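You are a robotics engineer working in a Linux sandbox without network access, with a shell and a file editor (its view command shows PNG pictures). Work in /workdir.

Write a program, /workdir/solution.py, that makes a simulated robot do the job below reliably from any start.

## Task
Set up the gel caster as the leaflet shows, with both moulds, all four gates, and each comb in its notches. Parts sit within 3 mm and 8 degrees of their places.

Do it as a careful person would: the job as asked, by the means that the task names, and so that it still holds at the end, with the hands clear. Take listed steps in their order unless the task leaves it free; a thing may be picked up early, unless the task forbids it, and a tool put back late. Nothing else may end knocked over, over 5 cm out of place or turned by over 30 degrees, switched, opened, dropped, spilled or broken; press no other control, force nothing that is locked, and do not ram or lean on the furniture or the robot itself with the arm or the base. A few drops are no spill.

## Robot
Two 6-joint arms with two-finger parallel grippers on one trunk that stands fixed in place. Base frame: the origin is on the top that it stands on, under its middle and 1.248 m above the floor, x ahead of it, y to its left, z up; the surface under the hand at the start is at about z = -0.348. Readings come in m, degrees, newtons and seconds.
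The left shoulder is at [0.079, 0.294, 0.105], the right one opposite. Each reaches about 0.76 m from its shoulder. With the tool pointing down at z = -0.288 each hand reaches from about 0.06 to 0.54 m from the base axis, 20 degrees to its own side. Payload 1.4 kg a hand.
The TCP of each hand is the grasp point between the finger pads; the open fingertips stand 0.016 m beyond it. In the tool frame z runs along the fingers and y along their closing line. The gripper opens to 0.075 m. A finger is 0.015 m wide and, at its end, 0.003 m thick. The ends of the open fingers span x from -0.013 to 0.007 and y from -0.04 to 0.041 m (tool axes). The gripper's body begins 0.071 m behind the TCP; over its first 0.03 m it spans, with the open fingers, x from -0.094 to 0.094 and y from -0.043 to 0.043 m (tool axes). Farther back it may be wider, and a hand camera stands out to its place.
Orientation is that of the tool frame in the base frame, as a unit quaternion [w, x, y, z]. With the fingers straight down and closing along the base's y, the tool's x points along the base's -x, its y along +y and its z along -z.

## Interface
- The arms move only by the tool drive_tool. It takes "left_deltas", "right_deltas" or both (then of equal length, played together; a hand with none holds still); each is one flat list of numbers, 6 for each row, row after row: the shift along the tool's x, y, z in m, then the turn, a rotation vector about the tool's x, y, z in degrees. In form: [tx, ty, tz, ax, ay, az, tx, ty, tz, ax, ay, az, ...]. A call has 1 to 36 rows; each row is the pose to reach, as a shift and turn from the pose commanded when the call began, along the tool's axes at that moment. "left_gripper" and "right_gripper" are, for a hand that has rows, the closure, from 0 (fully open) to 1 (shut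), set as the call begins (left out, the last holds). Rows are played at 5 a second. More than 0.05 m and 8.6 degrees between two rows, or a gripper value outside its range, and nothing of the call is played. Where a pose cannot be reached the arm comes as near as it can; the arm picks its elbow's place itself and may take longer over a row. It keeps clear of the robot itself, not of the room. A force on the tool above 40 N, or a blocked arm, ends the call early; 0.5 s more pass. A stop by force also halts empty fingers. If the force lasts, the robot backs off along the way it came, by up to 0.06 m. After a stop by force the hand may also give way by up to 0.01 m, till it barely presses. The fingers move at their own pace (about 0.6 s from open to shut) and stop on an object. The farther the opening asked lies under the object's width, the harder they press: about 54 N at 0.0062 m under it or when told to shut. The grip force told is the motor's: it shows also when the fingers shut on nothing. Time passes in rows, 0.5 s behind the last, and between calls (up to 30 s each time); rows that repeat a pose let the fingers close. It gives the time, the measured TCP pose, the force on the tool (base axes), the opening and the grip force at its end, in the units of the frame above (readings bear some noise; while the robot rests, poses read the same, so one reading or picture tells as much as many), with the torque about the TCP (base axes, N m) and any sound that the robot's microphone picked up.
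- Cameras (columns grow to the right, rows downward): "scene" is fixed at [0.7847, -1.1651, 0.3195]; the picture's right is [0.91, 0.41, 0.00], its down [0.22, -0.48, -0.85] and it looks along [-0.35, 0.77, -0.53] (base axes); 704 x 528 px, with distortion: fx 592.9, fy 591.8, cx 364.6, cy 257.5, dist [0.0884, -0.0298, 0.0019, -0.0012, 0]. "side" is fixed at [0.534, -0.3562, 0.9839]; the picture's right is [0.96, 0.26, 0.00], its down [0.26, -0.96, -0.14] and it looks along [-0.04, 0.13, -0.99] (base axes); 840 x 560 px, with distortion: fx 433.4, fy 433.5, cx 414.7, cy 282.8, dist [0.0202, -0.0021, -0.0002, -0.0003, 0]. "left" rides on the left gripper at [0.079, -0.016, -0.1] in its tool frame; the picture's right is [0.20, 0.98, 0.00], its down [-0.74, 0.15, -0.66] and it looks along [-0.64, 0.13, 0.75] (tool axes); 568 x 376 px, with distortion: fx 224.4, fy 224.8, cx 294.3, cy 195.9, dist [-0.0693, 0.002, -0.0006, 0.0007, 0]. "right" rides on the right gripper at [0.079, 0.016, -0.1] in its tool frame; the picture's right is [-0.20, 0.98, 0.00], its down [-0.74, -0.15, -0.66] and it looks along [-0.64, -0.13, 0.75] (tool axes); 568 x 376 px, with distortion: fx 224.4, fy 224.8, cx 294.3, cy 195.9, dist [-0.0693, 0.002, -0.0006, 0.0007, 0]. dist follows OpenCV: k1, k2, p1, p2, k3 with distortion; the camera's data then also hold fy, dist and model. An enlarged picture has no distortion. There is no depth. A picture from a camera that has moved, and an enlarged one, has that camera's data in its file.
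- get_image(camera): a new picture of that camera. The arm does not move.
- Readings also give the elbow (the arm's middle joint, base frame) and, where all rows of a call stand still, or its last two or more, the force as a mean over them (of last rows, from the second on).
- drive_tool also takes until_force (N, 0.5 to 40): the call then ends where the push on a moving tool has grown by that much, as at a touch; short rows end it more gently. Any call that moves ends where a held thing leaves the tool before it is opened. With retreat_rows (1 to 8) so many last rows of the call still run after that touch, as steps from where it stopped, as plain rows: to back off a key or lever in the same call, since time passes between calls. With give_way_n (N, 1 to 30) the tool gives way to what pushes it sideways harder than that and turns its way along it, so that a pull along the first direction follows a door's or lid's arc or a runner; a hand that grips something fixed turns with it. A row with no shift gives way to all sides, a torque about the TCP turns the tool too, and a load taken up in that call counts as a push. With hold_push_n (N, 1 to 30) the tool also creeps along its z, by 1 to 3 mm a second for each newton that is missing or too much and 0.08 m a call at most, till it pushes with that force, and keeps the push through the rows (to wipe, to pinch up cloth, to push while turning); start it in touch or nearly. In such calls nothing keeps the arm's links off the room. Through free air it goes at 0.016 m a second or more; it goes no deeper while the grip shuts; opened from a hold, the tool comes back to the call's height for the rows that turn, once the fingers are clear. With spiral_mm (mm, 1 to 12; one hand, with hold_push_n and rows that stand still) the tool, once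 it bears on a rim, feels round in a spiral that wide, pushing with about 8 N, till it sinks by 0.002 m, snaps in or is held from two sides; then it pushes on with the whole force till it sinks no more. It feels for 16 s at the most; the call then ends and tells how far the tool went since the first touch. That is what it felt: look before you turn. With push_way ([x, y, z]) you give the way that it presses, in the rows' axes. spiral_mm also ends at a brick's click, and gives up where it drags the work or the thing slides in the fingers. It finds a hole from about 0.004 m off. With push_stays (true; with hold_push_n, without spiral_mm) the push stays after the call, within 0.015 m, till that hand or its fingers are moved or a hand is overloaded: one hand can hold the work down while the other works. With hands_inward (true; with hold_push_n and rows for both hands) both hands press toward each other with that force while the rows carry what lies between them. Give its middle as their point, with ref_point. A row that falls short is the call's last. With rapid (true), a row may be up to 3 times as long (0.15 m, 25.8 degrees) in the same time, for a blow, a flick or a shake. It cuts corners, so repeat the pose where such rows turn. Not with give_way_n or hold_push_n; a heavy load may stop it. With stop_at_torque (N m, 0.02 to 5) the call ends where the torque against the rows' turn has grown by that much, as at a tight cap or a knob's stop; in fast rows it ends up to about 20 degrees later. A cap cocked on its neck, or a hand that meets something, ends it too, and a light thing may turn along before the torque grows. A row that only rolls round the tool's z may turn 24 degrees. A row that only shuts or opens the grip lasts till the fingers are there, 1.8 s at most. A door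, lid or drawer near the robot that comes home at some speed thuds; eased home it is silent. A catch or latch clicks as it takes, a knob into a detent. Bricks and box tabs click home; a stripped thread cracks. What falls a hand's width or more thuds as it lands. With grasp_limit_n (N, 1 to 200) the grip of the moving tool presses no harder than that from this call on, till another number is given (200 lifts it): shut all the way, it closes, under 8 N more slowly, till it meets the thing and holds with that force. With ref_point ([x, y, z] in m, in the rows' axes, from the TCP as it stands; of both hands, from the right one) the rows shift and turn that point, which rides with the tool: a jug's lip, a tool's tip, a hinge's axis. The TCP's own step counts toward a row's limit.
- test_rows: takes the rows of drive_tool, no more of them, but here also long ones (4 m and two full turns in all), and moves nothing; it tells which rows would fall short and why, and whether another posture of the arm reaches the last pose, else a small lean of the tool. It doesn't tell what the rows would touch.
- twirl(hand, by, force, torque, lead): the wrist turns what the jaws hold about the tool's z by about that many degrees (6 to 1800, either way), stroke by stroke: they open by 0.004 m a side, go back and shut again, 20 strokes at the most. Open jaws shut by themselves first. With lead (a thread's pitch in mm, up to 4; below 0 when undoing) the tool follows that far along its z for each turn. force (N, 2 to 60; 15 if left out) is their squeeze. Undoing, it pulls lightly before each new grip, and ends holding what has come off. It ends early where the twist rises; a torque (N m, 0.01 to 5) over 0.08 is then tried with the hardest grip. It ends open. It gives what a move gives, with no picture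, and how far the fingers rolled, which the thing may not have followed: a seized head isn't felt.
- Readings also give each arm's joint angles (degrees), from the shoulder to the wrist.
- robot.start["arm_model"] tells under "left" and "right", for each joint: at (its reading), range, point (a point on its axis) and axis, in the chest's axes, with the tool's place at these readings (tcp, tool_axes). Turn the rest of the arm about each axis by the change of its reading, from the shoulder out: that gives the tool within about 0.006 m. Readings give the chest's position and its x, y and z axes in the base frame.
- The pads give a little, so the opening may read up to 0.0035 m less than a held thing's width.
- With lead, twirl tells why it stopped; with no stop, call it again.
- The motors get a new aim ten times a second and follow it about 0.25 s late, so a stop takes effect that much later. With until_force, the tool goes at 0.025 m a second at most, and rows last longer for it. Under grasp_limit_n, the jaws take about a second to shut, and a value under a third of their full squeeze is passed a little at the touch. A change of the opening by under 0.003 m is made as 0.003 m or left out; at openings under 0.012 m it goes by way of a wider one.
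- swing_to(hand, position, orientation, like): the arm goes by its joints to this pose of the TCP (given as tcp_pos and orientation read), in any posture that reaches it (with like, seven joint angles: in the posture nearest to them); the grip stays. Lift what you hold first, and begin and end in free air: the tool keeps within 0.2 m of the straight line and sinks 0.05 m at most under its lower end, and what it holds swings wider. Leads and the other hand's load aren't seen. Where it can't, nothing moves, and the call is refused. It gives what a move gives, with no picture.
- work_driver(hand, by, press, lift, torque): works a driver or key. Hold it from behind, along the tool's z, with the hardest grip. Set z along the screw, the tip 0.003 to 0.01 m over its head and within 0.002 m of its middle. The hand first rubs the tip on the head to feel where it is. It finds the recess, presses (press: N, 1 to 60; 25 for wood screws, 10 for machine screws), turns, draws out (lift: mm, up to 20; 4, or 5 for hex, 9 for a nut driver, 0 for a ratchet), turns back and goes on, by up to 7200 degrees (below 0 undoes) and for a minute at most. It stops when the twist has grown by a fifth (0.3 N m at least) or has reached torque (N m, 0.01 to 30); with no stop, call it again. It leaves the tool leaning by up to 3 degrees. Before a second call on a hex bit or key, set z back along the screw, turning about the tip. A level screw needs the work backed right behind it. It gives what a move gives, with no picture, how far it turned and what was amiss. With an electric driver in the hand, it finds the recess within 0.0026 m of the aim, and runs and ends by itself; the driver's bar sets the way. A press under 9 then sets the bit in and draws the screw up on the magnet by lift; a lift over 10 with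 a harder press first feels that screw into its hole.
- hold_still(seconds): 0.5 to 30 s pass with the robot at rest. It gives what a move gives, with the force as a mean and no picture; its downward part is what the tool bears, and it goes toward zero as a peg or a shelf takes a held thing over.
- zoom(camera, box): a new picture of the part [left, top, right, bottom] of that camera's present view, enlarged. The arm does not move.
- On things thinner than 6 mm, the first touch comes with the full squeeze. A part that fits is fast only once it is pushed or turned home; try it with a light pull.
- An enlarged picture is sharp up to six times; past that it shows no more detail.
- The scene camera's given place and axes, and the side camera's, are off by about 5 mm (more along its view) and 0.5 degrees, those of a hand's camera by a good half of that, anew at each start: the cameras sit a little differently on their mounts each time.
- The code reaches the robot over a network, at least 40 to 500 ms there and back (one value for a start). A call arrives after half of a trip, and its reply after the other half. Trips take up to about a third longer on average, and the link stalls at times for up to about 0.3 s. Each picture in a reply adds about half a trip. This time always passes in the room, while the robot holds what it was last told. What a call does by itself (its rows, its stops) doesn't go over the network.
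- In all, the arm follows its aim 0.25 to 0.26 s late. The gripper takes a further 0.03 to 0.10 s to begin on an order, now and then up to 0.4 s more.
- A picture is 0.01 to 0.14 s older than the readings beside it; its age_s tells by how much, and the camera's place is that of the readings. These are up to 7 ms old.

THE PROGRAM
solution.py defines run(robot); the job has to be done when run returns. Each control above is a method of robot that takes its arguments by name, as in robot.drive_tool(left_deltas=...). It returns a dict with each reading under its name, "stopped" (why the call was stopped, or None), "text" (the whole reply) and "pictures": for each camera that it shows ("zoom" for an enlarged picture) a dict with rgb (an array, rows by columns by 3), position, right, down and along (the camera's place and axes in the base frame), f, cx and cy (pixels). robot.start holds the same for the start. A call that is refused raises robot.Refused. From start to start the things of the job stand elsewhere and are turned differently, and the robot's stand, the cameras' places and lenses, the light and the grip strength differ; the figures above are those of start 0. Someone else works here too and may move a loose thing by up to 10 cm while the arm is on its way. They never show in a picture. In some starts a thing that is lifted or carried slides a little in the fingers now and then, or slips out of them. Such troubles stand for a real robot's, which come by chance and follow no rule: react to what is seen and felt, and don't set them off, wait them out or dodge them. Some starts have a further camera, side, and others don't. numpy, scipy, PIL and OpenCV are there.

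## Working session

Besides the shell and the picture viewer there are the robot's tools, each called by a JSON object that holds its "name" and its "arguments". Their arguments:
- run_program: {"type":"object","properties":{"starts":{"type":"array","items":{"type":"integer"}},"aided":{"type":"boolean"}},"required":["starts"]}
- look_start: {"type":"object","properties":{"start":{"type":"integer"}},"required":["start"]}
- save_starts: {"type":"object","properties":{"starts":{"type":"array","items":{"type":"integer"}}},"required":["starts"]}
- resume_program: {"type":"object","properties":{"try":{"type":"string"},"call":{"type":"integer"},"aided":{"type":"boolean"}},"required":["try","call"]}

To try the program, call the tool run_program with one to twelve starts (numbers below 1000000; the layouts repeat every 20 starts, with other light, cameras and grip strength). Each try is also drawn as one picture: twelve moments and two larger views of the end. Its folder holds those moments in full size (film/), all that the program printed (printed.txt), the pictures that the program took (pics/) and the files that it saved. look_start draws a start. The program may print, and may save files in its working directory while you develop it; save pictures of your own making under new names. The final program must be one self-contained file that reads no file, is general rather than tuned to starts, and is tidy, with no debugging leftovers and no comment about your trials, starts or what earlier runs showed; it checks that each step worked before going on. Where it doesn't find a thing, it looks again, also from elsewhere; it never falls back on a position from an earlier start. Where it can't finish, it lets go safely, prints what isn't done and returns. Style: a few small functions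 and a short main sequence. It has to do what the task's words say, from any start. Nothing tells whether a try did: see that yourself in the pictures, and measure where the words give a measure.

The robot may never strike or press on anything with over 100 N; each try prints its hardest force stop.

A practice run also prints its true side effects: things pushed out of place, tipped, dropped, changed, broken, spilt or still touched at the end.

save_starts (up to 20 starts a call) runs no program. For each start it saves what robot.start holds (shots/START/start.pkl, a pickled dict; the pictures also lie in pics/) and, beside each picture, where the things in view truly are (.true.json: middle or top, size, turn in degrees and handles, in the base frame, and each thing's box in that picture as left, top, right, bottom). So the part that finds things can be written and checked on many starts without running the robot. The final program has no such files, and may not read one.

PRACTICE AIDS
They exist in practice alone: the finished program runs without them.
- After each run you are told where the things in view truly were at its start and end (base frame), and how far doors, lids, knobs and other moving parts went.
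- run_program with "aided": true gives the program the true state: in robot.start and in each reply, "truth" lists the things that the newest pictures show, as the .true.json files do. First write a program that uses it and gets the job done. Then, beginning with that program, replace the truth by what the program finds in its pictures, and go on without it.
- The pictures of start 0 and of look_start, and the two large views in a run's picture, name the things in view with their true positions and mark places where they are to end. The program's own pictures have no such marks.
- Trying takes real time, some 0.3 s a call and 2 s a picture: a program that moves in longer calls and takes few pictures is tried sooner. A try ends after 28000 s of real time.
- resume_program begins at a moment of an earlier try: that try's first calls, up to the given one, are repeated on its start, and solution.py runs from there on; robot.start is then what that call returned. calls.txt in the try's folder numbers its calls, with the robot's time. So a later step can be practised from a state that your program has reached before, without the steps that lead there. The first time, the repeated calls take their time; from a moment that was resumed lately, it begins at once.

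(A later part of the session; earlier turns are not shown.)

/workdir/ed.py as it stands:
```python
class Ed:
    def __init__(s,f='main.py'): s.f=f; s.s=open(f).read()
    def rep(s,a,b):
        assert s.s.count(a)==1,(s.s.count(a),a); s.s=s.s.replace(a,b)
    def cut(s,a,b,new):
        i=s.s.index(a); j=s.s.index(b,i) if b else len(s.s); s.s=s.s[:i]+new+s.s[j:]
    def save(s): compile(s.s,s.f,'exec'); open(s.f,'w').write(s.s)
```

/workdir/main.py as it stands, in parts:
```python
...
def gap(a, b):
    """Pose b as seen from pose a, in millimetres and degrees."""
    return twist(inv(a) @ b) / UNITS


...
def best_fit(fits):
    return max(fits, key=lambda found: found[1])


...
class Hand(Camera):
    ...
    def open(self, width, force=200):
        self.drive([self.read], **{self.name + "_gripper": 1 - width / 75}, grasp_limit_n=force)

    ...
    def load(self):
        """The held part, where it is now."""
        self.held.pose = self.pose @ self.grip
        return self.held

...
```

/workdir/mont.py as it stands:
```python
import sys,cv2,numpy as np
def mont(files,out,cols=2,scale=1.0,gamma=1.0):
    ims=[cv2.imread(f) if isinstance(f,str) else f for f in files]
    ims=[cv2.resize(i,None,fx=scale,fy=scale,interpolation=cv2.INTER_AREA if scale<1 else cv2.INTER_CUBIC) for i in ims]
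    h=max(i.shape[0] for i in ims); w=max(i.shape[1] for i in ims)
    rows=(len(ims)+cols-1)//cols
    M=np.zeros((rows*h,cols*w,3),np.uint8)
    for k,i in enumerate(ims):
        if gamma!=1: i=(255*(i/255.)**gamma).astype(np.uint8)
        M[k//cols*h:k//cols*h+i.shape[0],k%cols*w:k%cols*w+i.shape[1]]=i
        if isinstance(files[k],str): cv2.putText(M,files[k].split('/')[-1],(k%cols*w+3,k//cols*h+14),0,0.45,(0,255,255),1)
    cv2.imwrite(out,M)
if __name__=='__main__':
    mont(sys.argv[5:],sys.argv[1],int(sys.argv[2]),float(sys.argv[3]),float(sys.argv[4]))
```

```bash
cd /workdir/runs && awk '/#6[0-9] /{f=1} /#11[4-9] /{exit} f' 025_start344/log.txt | cut -c1-175 | head -90; echo; grep -h -A4 "^RELEASE" 025_start322/log.txt | grep "RELEASE\|measure" | tail -8;  grep -h -A4 "^RELEASE" 023_start308/log.txt | grep "measure" | tail -4;  grep -h -A4 "^RELEASE" 023_start311/log.txt | grep "measure" | tail -4
```

```text
   #60 t105 r rows 2 d [0.0 0.0 0.0 0.0 -0.0 0.0] F [-2.5 1.3 -1.8] w 75.0 g 0  
   #61 t107 r rows 7 d [20.5 118.6 54.9 0.3 -5.0 -0.4] F [2.5 -0.9 0.3] w 75.0 g 0  
   #62 t108 r rows 2 d [-1.9 1.5 12.1 -0.3 -0.6 0.8] F [0.5 -0.8 0.9] w 75.0 g 0  
 L12 #63 r mould sc 0.77 corr [-0.5 0.3 -4.1] base [297.2 -285.2 90.7] hand [-4.8 -1.4 -54.9 0.1 -0.3 0.2]
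   #64 t113 r rows 9 d [0.7 1.6 29.1 -0.1 0.3 -0.2] F [0.0 -0.2 1.5] w 75.0 g 0  
 L13 #65 r mould sc 0.77 corr [0.3 0.5 -4.2] base [296.5 -286.1 90.3] hand [-3.2 1.5 -28.5 -1.0 -0.4 0.2]
   #66 t116 r rows 6 d [1.3 -1.7 28.7 1.0 0.4 -0.2] F [0.2 0.2 1.1] w 75.0 g 0  
 L14 #67 r mould sc 0.75 corr [0.2 0.5 -4.1] base [296.3 -285.7 90.4] hand [-0.6 -0.4 0.7 -0.3 0.0 0.1]
   #68 t118 r rows 2 d [-0.0 -0.0 0.0 0.0 -0.0 -0.0] F [1.3 -0.7 2.1] w 57.9 g 18  
   #69 t120 r rows 5 d [-0.4 -0.3 -30.0 0.0 0.0 -0.0] F [-0.7 0.5 -1.2] w 57.9 g 17  
PLACE right [56.0 0.0 14.0]
   #70 t122 r rows 6 d [-1.1 -0.6 -61.2 -0.0 0.0 0.0] F [-1.9 -0.3 -1.3] w 57.9 g 18  
   #71 t124 r rows 7 d [0.0 136.2 -0.1 0.0 0.5 0.9] F [-0.6 -0.7 -1.8] w 57.9 g 18  
   #72 t126 r rows 3 d [0.5 -1.7 25.0 0.1 -0.2 0.4] F [0.2 -0.7 -0.2] w 57.9 g 18  
 L15 #73 r caster sc 0.74 corr [0.3 1.4 -3.8] base [298.0 -98.0 -89.8]
    held 0.76 [3.5 3.4 51.2 0.7 -0.7 -1.1] slid [0.0 0.1 0.3 -0.0 -0.0 -0.0]
   #74 t133 r rows 8 d [-3.0 -2.8 22.8 0.6 -0.7 -1.1] F [-0.4 0.7 0.1] w 57.9 g 18  
 L16 #75 r caster sc 0.75 corr [0.3 1.7 -3.7] base [298.1 -97.7 -89.7]
    held 0.76 [-0.9 -0.8 29.7 -0.0 -0.5 -0.2] slid [0.0 0.1 0.3 -0.0 -0.0 -0.0]
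   #76 t136 r rows 5 d [0.6 0.8 9.2 0.2 0.0 -0.1] F [-1.4 1.9 7.8] w 57.9 g 18  
 L17 #77 r caster sc 0.74 corr [0.5 1.7 -3.7] base [297.7 -97.3 -89.6]
    held 0.77 [-1.3 -0.1 21.7 -4.0 -0.4 -1.0] slid [-0.1 -1.3 0.5 -4.1 0.2 -0.1]
   #78 t139 r rows 4 d [-0.9 1.0 8.7 0.1 2.0 -0.5] F [-3.4 -0.2 4.5] w 57.9 g 18  
 L18 #79 r caster sc 0.72 corr [-0.2 1.7 -3.7] base [298.2 -97.5 -89.7]
    held 0.80 [-1.3 -1.5 13.4 -14.8 0.7 -1.0] slid [-0.1 -6.0 0.9 -17.6 0.3 -0.1]
   #80 t141 r rows 4 d [-3.4 0.9 7.0 -0.1 7.4 -0.5] F [1.6 -0.2 22.8] w 57.9 g 17  
 L19 #81 r caster sc 0.74 corr [-0.9 1.8 -3.9] base [297.2 -96.5 -89.5]
    held 0.62 [-1.2 1.4 12.4 -8.9 0.2 -0.5] slid [-0.2 -5.9 1.4 -19.3 0.5 0.3]
JAM
   #82 t145 r rows 5 d [3.9 -0.6 -22.8 0.0 0.0 -0.0] F [-0.6 -0.6 -2.0] w 57.9 g 17  
 L20 #83 r caster sc 0.75 corr [-2.7 1.5 -4.0] base [296.0 -96.1 -89.3]
    held 0.66 [-0.2 -11.9 22.1 -16.5 0.6 -0.2] slid [-0.2 -8.9 2.6 -25.3 0.5 -0.2]
   #84 t148 r rows 11 d [5.5 -0.2 -6.2 -0.5 16.5 -0.3] F [-1.9 0.5 -0.1] w 57.9 g 17  right hand out of reach, approached as far as the arm can: row 5 (row 5: joint 4 at its e
 L21 #85 r caster sc 0.73 corr [-6.4 1.3 -4.4] base [297.3 -95.8 -89.8]
    held 0.61 [-1.0 -2.0 34.0 -1.5 -0.7 0.7] slid [-0.2 -8.8 2.5 -24.2 0.4 -0.1]
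   #86 t150 r rows 8 d [-0.9 1.3 5.6 0.4 1.5 0.9] F [-1.0 -0.2 -0.6] w 57.9 g 18  right hand out of reach, approached as far as the arm can: row 1 (row 1: joint 4 at its end (
 L22 #87 r caster sc 0.74 corr [-6.3 1.3 -4.5] base [297.4 -96.5 -89.7]
    held 0.59 [0.1 -0.9 34.8 -0.3 -1.1 0.7] slid [-0.2 -8.9 2.5 -23.4 0.4 -0.0]
   #88 t152 r rows 8 d [-1.8 0.3 6.1 0.9 0.3 1.0] F [0.9 -0.2 0.3] w 57.9 g 18  right hand out of reach, approached as far as the arm can: row 1 (row 1: joint 4 at its end (1 
 L23 #89 r caster sc 0.74 corr [-6.9 1.2 -4.3] base [297.3 -96.4 -89.8]
    held 0.76 [-0.6 -0.3 34.8 -2.4 -1.1 0.6] slid [-0.2 -8.8 2.7 -25.7 0.4 -0.1]
   #90 t154 r rows 2 d [-3.2 1.0 5.5 0.8 2.3 0.9] F [-1.3 -0.5 -0.1] w 57.9 g 17  
 L24 #91 r caster sc 0.72 corr [-7.1 1.2 -4.3] base [297.5 -95.7 -89.8]
    held 0.70 [-1.1 2.5 29.9 -0.8 -0.8 0.4] slid [-0.2 -8.8 2.7 -25.4 0.4 -0.2]
   #92 t157 r rows 2 d [-3.2 1.4 0.2 0.6 0.8 0.7] F [-2.3 -1.5 -1.1] w 57.9 g 17  
 L25 #93 r caster sc 0.74 corr [-6.9 1.1 -4.5] base [296.9 -95.4 -89.8]
    held 0.72 [-0.8 2.9 26.4 1.7 -0.5 0.5] slid [-0.1 -7.8 2.2 -23.5 0.3 -0.1]
   #94 t159 r rows 8 d [-1.0 0.9 -2.9 0.3 -1.7 0.7] F [1.7 -0.1 -1.0] w 57.9 g 17  right hand out of reach, approached as far as the arm can: row 1 (row 1: joint 4 at its end 
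 L26 #95 r caster sc 0.74 corr [-6.8 1.2 -4.4] base [297.3 -95.8 -89.8]
    held 0.66 [-0.3 2.9 30.7 2.4 -0.9 0.4] slid [-0.2 -7.1 1.9 -21.9 0.3 0.1]
   #96 t162 r rows 5 d [-5.1 0.3 8.8 0.2 -1.2 0.3] F [2.9 1.8 -0.8] w 57.9 g 17  
 L27 #97 r caster sc 0.73 corr [-7.1 1.3 -4.3] base [296.5 -95.1 -89.7]
    held 0.60 [-0.1 4.1 22.7 4.5 -1.1 0.5] slid [-0.2 -6.0 1.3 -19.4 0.4 0.3]
   #98 t165 r rows 5 d [-4.8 0.2 8.2 0.2 -2.2 0.3] F [1.9 1.0 -0.2] w 57.9 g 17  
 L28 #99 r caster sc 0.75 corr [-6.4 1.2 -4.2] base [296.3 -94.7 -89.5]
    held 0.59 [0.3 0.1 13.7 -1.8 -0.9 -0.3] slid [-0.2 -8.8 2.5 -23.6 0.4 -0.0]
   #100 t167 r rows 4 d [-3.5 -0.0 7.5 0.3 0.9 -0.1] F [-2.9 -2.9 -0.4] w 57.9 g 18  
 L29 #101 r caster sc 0.73 corr [-6.1 1.3 -4.3] base [296.5 -95.1 -89.7]
    held 0.57 [0.3 0.9 7.4 1.3 -0.5 -0.1] slid [-0.2 -7.5 1.8 -21.0 0.4 0.2]
   #102 t170 r rows 5 d [-3.8 0.0 9.1 0.1 -0.6 0.0] F [5.0 1.0 7.3] w 57.9 g 18  
 L30 #103 r caster sc 0.75 corr [-5.7 1.3 -4.3] base [295.7 -94.6 -89.6]
    held 0.80 [0.1 0.5 0.8 0.1 -0.6 -0.3] slid [-0.1 -7.4 2.5 -21.9 0.2 0.1]
RELEASE caster [0.1 0.5 0.8 0.1 -0.6 -0.3]
   #104 t173 r rows 2 d [0.0 0.0 0.0 -0.0 -0.0 0.0] F [1.7 0.0 0.0] w 74.7 g 0  
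   #105 t174 r rows 5 d [11.6 -0.3 -29.8 -0.0 0.0 0.0] F [0.3 -0.5 -1.0] w 74.7 g 0  
 L31 #106 r caster sc 0.75 corr [-6.2 1.6 -4.0] base [295.9 -95.1 -89.7]
    measure 0.79 [0.0 0.2 0.3 0.1 0.1 -0.1] True
   #107 t181 r rows 3 d [10.0 -0.2 -26.2 0.0 0.0 -0.0] F [0.9 -0.7 -1.1] w 74.7 g 0  right hand out of reach, approached as far as the arm can: row 2 (row 2: joint 4 at its en
   #108 t182 r rows 2 d [4.2 0.1 -13.2 -0.0 -0.1 0.0] F [-0.2 -1.0 -0.7] w 74.7 g 0  right hand out of reach, approached as far as the arm can: row 1 (row 1: joint 4 at its en
   #109 t183 r rows 2 d [3.0 0.5 -11.7 -0.0 -0.1 0.0] F [1.5 0.1 -0.8] w 74.7 g 0  right hand out of reach, approached as far as the arm can: row 1 (row 1: joint 4 at its end 
   #110 t186 r rows 12 d [3.2 -265.4 -67.7 1.4 -16.8 0.1] F [-1.5 1.6 -1.0] w 74.7 g 0  
PICK left gate [331.8 236.3 13.9] lean -10
   #111 t188 l rows 2 d [-0.0 0.0 0.0 0.0 0.0 -0.0] F [-2.0 -0.1 -1.8] w 22.8 g 0  
   #112 t193 l rows 22 d [-10.1 10.0 54.1 8.3 -8.3 90.2] F [0.2 0.1 -0.5] w 22.8 g 0  
 L32 #113 l gate rack sc 0.73 corr [-1.3 -2.7 0.6] base [309.3 231.3 -90.9] hand [-3.5 -1.1 -58.8 -1.0 -1.8 -0.7]

RELEASE caster [0.6 0.0 0.3 -0.2 -0.1 0.2]
    measure 0.81 [0.3 -0.2 0.1 -0.6 -0.0 0.3] True
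RELEASE caster [1.4 0.2 0.3 0.1 -0.8 0.2]
    measure 0.77 [1.2 -0.3 -0.2 -1.0 -0.1 0.1] True
RELEASE caster [1.1 -0.1 0.7 0.1 -0.2 0.3]
    measure 0.81 [0.5 -0.2 0.3 -0.3 0.2 0.3] True
RELEASE caster [1.2 -0.2 -0.3 -0.1 -1.1 0.3]
    measure 0.77 [1.1 -0.5 -0.2 -1.0 0.1 0.3] True
    measure 0.79 [0.9 0.4 -0.1 0.1 0.9 0.1] True
    measure 0.82 [-0.1 0.2 -0.2 0.2 -0.1 0.1] True
    measure 0.83 [0.5 0.0 0.0 0.0 -0.1 0.0] True
    measure 0.80 [-1.6 -0.1 -0.2 -0.2 -0.1 0.4] True
    measure 0.82 [-0.8 0.2 -0.1 0.6 -0.1 0.2] True
    measure 0.82 [-0.1 0.3 0.1 0.4 -0.1 0.2] True
    measure 0.78 [-0.6 0.2 -0.2 0.7 0.2 0.3] True
    measure 0.77 [-1.1 0.4 -0.2 0.8 -0.0 0.3] True
```

```bash
cd /workdir/runs && for s in 025_start322 025_start335 025_start337 025_start344 023_start305; do echo == $s; grep -B12 "^JAM" $s/log.txt | grep "held\|JAM\|   #" | awk '/   #/{split($0,a,"F "); split(a[2],b,"]"); F=b[1]"]"; next} {print $0, F}' | cut -c1-130; done
```

```text
== 025_start322
    held 0.65 [0.1 -1.5 20.9 -0.4 -0.0 -0.1] slid [0.9 -0.2 -0.3 -0.0 -0.1 0.1] [-0.8 0.7 1.6]
    held 0.63 [0.3 0.2 13.1 -0.3 0.2 -0.0] slid [0.8 -0.2 -0.3 -0.1 0.1 0.0] [-1.0 0.9 1.7]
    held 0.66 [-0.2 1.2 -16.2 0.5 -0.7 0.1] slid [0.5 1.1 -21.3 0.3 -0.6 0.1] [-1.8 1.3 1.0]
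    held 0.62 [0.5 0.4 14.7 -0.3 0.2 0.2] slid [1.0 -0.3 -0.3 -0.1 0.0 0.1] [0.8 -1.2 -1.8]
JAM [0.8 -1.2 -1.8]
    held 0.77 [0.9 0.6 21.5 0.1 -0.1 -0.0] slid [-0.0 0.2 0.4 0.0 0.0 0.1] [-1.7 1.4 2.5]
    held 0.76 [-0.1 -1.1 12.0 -0.0 0.0 -0.1] slid [-0.1 0.2 0.3 0.1 0.1 0.1] [-1.9 1.5 1.4]
    held 0.76 [-0.5 -1.6 8.6 -0.4 -0.5 0.2] slid [-0.1 0.2 0.3 0.0 0.1 0.1] [-0.7 0.4 7.3]
    held 0.76 [-0.5 -1.3 8.1 -0.3 -1.4 -0.2] slid [-0.1 0.2 0.3 0.2 -0.0 -0.1] [-1.1 -1.2 25.6]
JAM [-1.1 -1.2 25.6]
== 025_start335
    held 0.76 [0.9 0.5 27.8 0.1 -0.4 0.2] slid [0.2 0.5 0.3 0.4 -0.2 -0.2] [-1.7 2.4 2.2]
    held 0.76 [1.3 0.8 21.8 0.3 -0.4 0.2] slid [0.4 0.7 0.4 0.7 -0.3 -0.2] [0.0 1.1 0.2]
    held 0.77 [2.6 1.9 16.7 0.5 -1.1 0.4] slid [0.3 0.6 0.3 0.7 -0.3 -0.2] [-1.8 0.9 9.2]
    held 0.73 [-0.2 1.1 13.0 -0.3 -8.7 0.5] slid [2.8 0.3 2.3 0.3 -7.7 -0.1] [-3.0 -1.8 16.0]
JAM [-3.0 -1.8 16.0]
== 025_start337
    held 0.79 [7.9 8.7 48.3 -0.1 -0.4 -1.5] slid [-0.1 0.3 0.1 0.1 0.3 -0.1] [-0.1 0.7 1.1]
    held 0.79 [0.9 0.9 27.8 -0.1 0.0 -0.3] slid [-0.1 0.2 0.1 -0.0 0.2 -0.1] [-0.7 -1.8 0.8]
    held 0.79 [2.1 -0.9 24.9 1.1 -1.0 -0.3] slid [-0.1 0.5 0.4 1.1 0.3 -0.0] [0.4 -0.2 7.6]
JAM [0.4 -0.2 7.6]
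== 025_start344
    held 0.76 [-0.9 -0.8 29.7 -0.0 -0.5 -0.2] slid [0.0 0.1 0.3 -0.0 -0.0 -0.0] [-0.4 0.7 0.1]
    held 0.77 [-1.3 -0.1 21.7 -4.0 -0.4 -1.0] slid [-0.1 -1.3 0.5 -4.1 0.2 -0.1] [-1.4 1.9 7.8]
    held 0.80 [-1.3 -1.5 13.4 -14.8 0.7 -1.0] slid [-0.1 -6.0 0.9 -17.6 0.3 -0.1] [-3.4 -0.2 4.5]
    held 0.62 [-1.2 1.4 12.4 -8.9 0.2 -0.5] slid [-0.2 -5.9 1.4 -19.3 0.5 0.3] [1.6 -0.2 22.8]
JAM [1.6 -0.2 22.8]
    held 0.67 [0.2 -1.5 28.1 0.2 0.5 -0.2] slid [0.6 0.2 -0.2 0.1 -0.2 0.1] [-0.2 1.6 -0.5]
    held 0.68 [-0.1 -0.2 29.5 -0.2 -0.1 0.1] slid [0.4 0.1 0.0 0.1 -0.1 0.3] [0.9 -0.8 0.8]
    held 0.68 [-0.1 0.1 20.5 -0.1 -0.2 0.2] slid [0.2 0.2 0.1 0.2 -0.0 0.3] [-0.7 0.0 0.5]
    held 0.65 [1.6 0.2 13.3 -0.0 -4.4 0.1] slid [1.6 0.2 0.4 0.2 -4.1 0.2] [0.2 -0.1 1.4]
JAM [0.2 -0.1 1.4]
    held 0.76 [1.1 -0.9 20.8 0.1 -0.2 -0.3] slid [0.2 -0.1 0.1 -0.1 -0.1 -0.1] [0.2 -0.1 1.4]
    held 0.76 [-0.1 0.5 12.7 0.1 -0.1 -0.4] slid [0.2 -0.1 0.2 -0.1 0.0 -0.1] [1.0 0.0 1.9]
    held 0.77 [-1.0 1.8 7.8 0.1 -0.6 -0.4] slid [0.3 -0.1 -0.0 -0.1 -0.5 -0.2] [0.4 0.8 10.4]
    held 0.77 [-1.0 1.7 7.7 0.0 -0.4 -0.3] slid [0.3 -0.0 -0.1 0.2 -0.5 -0.1] [-1.4 -0.5 25.1]
JAM [-1.4 -0.5 25.1]
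== 023_start305
    held 0.80 [2.0 2.4 29.6 0.6 -0.5 -0.0] slid [0.1 0.6 0.4 0.4 -0.0 -0.0] [-0.8 1.9 0.6]
    held 0.79 [-0.3 -0.2 27.6 -0.2 0.2 0.1] slid [0.1 0.6 0.4 0.4 -0.0 -0.0] [0.5 0.5 0.2]
    held 0.79 [-0.2 -0.1 20.6 -0.2 0.1 0.1] slid [0.1 0.6 0.4 0.4 -0.1 -0.1] [-1.7 2.1 1.4]
    held 0.79 [-2.3 -1.8 17.1 -0.1 0.0 0.2] slid [0.0 0.6 0.4 0.4 -0.1 -0.1] [-2.4 2.4 8.4]
JAM [-2.4 2.4 8.4]
```

```bash
cd /workdir && cat > e43.py <<'E'
from ed import Ed
e=Ed()
e.rep('abs(gap(grip, hand.grip)[4]) > 4','norm(gap(grip, hand.grip)[3:]) > 4')
e.rep('''        motion, score = best_fit([firm, (slid[0], slid[1] + favour), (free[0], free[1] - 0.04)])
''','''        loose = [(slid[0], slid[1] + favour), (free[0], free[1] - 0.04)]
        motion, score = best_fit([firm, *(found for found in loose if gap(pinch, found[0] @ pinch)[2] < 15)])
''')
e.save()
E
python3 e43.py; ls shots | wc -l; ls shots | sort -n | head -24 | tr '\n' ' '; ls shots/0 shots/0/pics; python3 - <<'E'
import json,glob
for s in range(20):
    for f in glob.glob(f'/workdir/shots/{s}/pics/*scene*.true.json'):
        d=json.load(open(f)); d=d['things'] if isinstance(d,dict) else d
        print(s,[ (t['name'],t.get('box')) for t in d if 'leaf' in t['name']])
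E
```

```text
20
0 1 2 3 4 5 6 7 8 9 10 11 12 13 14 15 16 17 18 19 shots/0:
pics
start.pkl

shots/0/pics:
000_left.json
000_left.png
000_left.true.json
000_right.json
000_right.png
000_right.true.json
000_scene.json
000_scene.png
000_scene.true.json
000_side.json
000_side.png
000_side.true.json
0 []
1 []
2 []
3 []
4 [('leaflet', [-10, 150, 264, 536])]
5 []
6 []
7 []
8 []
9 []
10 []
11 []
12 []
13 []
14 []
15 []
16 []
17 []
18 []
19 []
```

```bash
cd /workdir && python3 mont.py v/a.png 4 0.6 0.7 $(for s in $(seq 0 19); do echo shots/$s/pics/000_scene.png; done)
```

```text
(no output)
```

View /workdir/v/a.png

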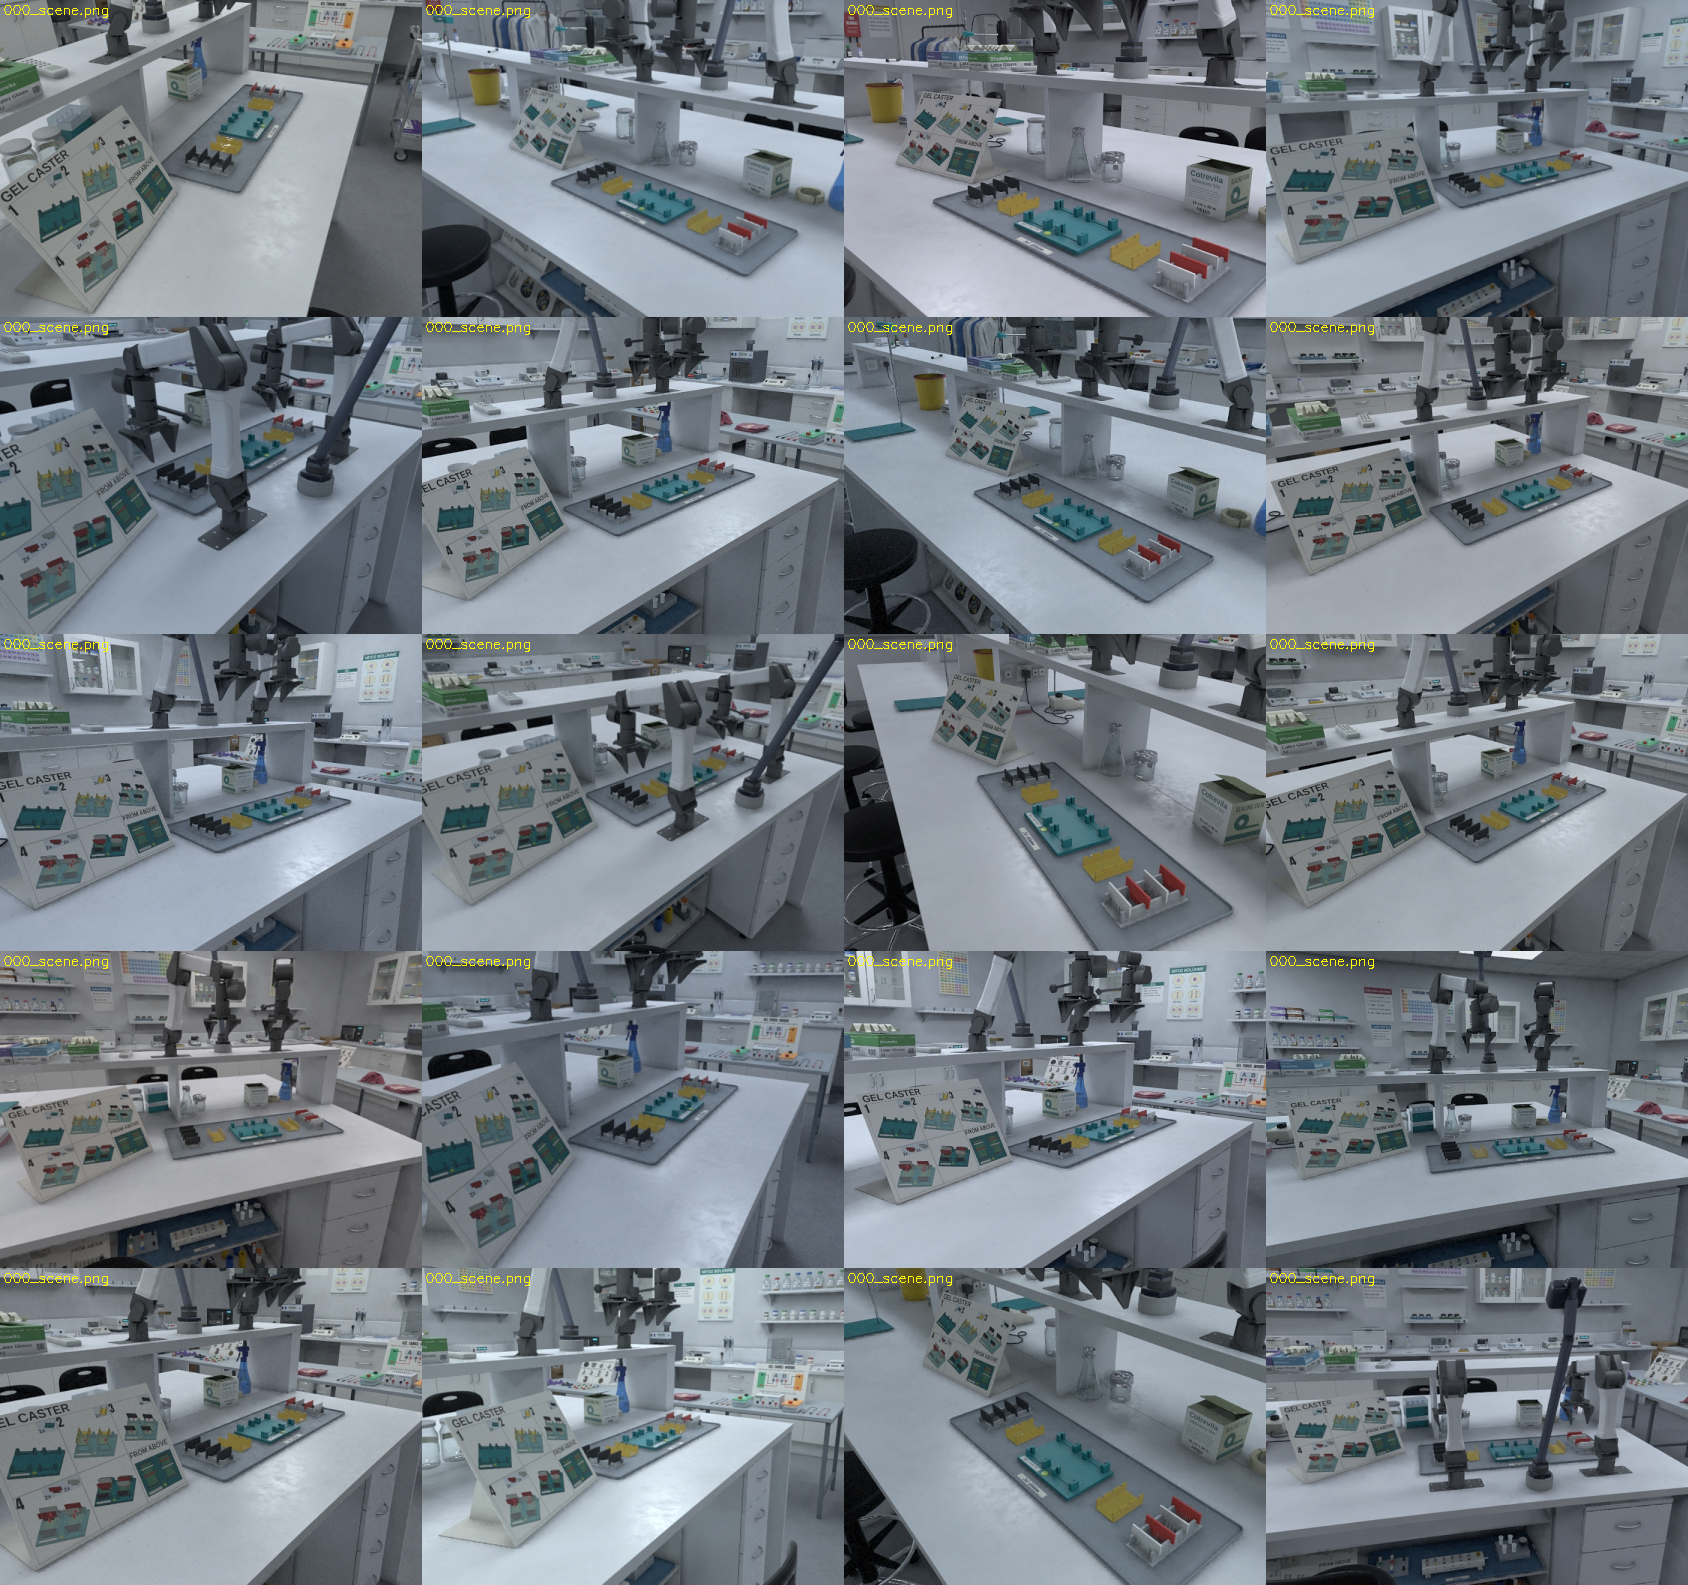

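```bash
cd /workdir && python3 - <<'E'
import cv2,glob,numpy as np,re
seen={}
for d in sorted(glob.glob('runs/02[0-5]_*')+glob.glob('runs/019_*')):
    s=int(d.split('start')[1])%20
    try: l=[x for x in open(d+'/log.txt') if 'gate rack True' in x][0]
    except Exception: continue
    im=cv2.imread(d+'/C%02d.jpg'%int(l.split()[0][1:]))
    if im is None: continue
    if s in seen and 'side' not in l: continue
    seen[s]=im
T=[]
for s in sorted(seen):
    im=cv2.resize(seen[s],(840,560))[:230,:330].copy(); cv2.putText(im,str(s),(3,222),0,.7,(0,255,255),2); T.append(im)
while len(T)%5: T.append(T[0]*0)
cv2.imwrite('v/a.png',np.vstack([np.hstack(T[i:i+5]) for i in range(0,len(T),5)]))
E
```

```text
(no output)
```

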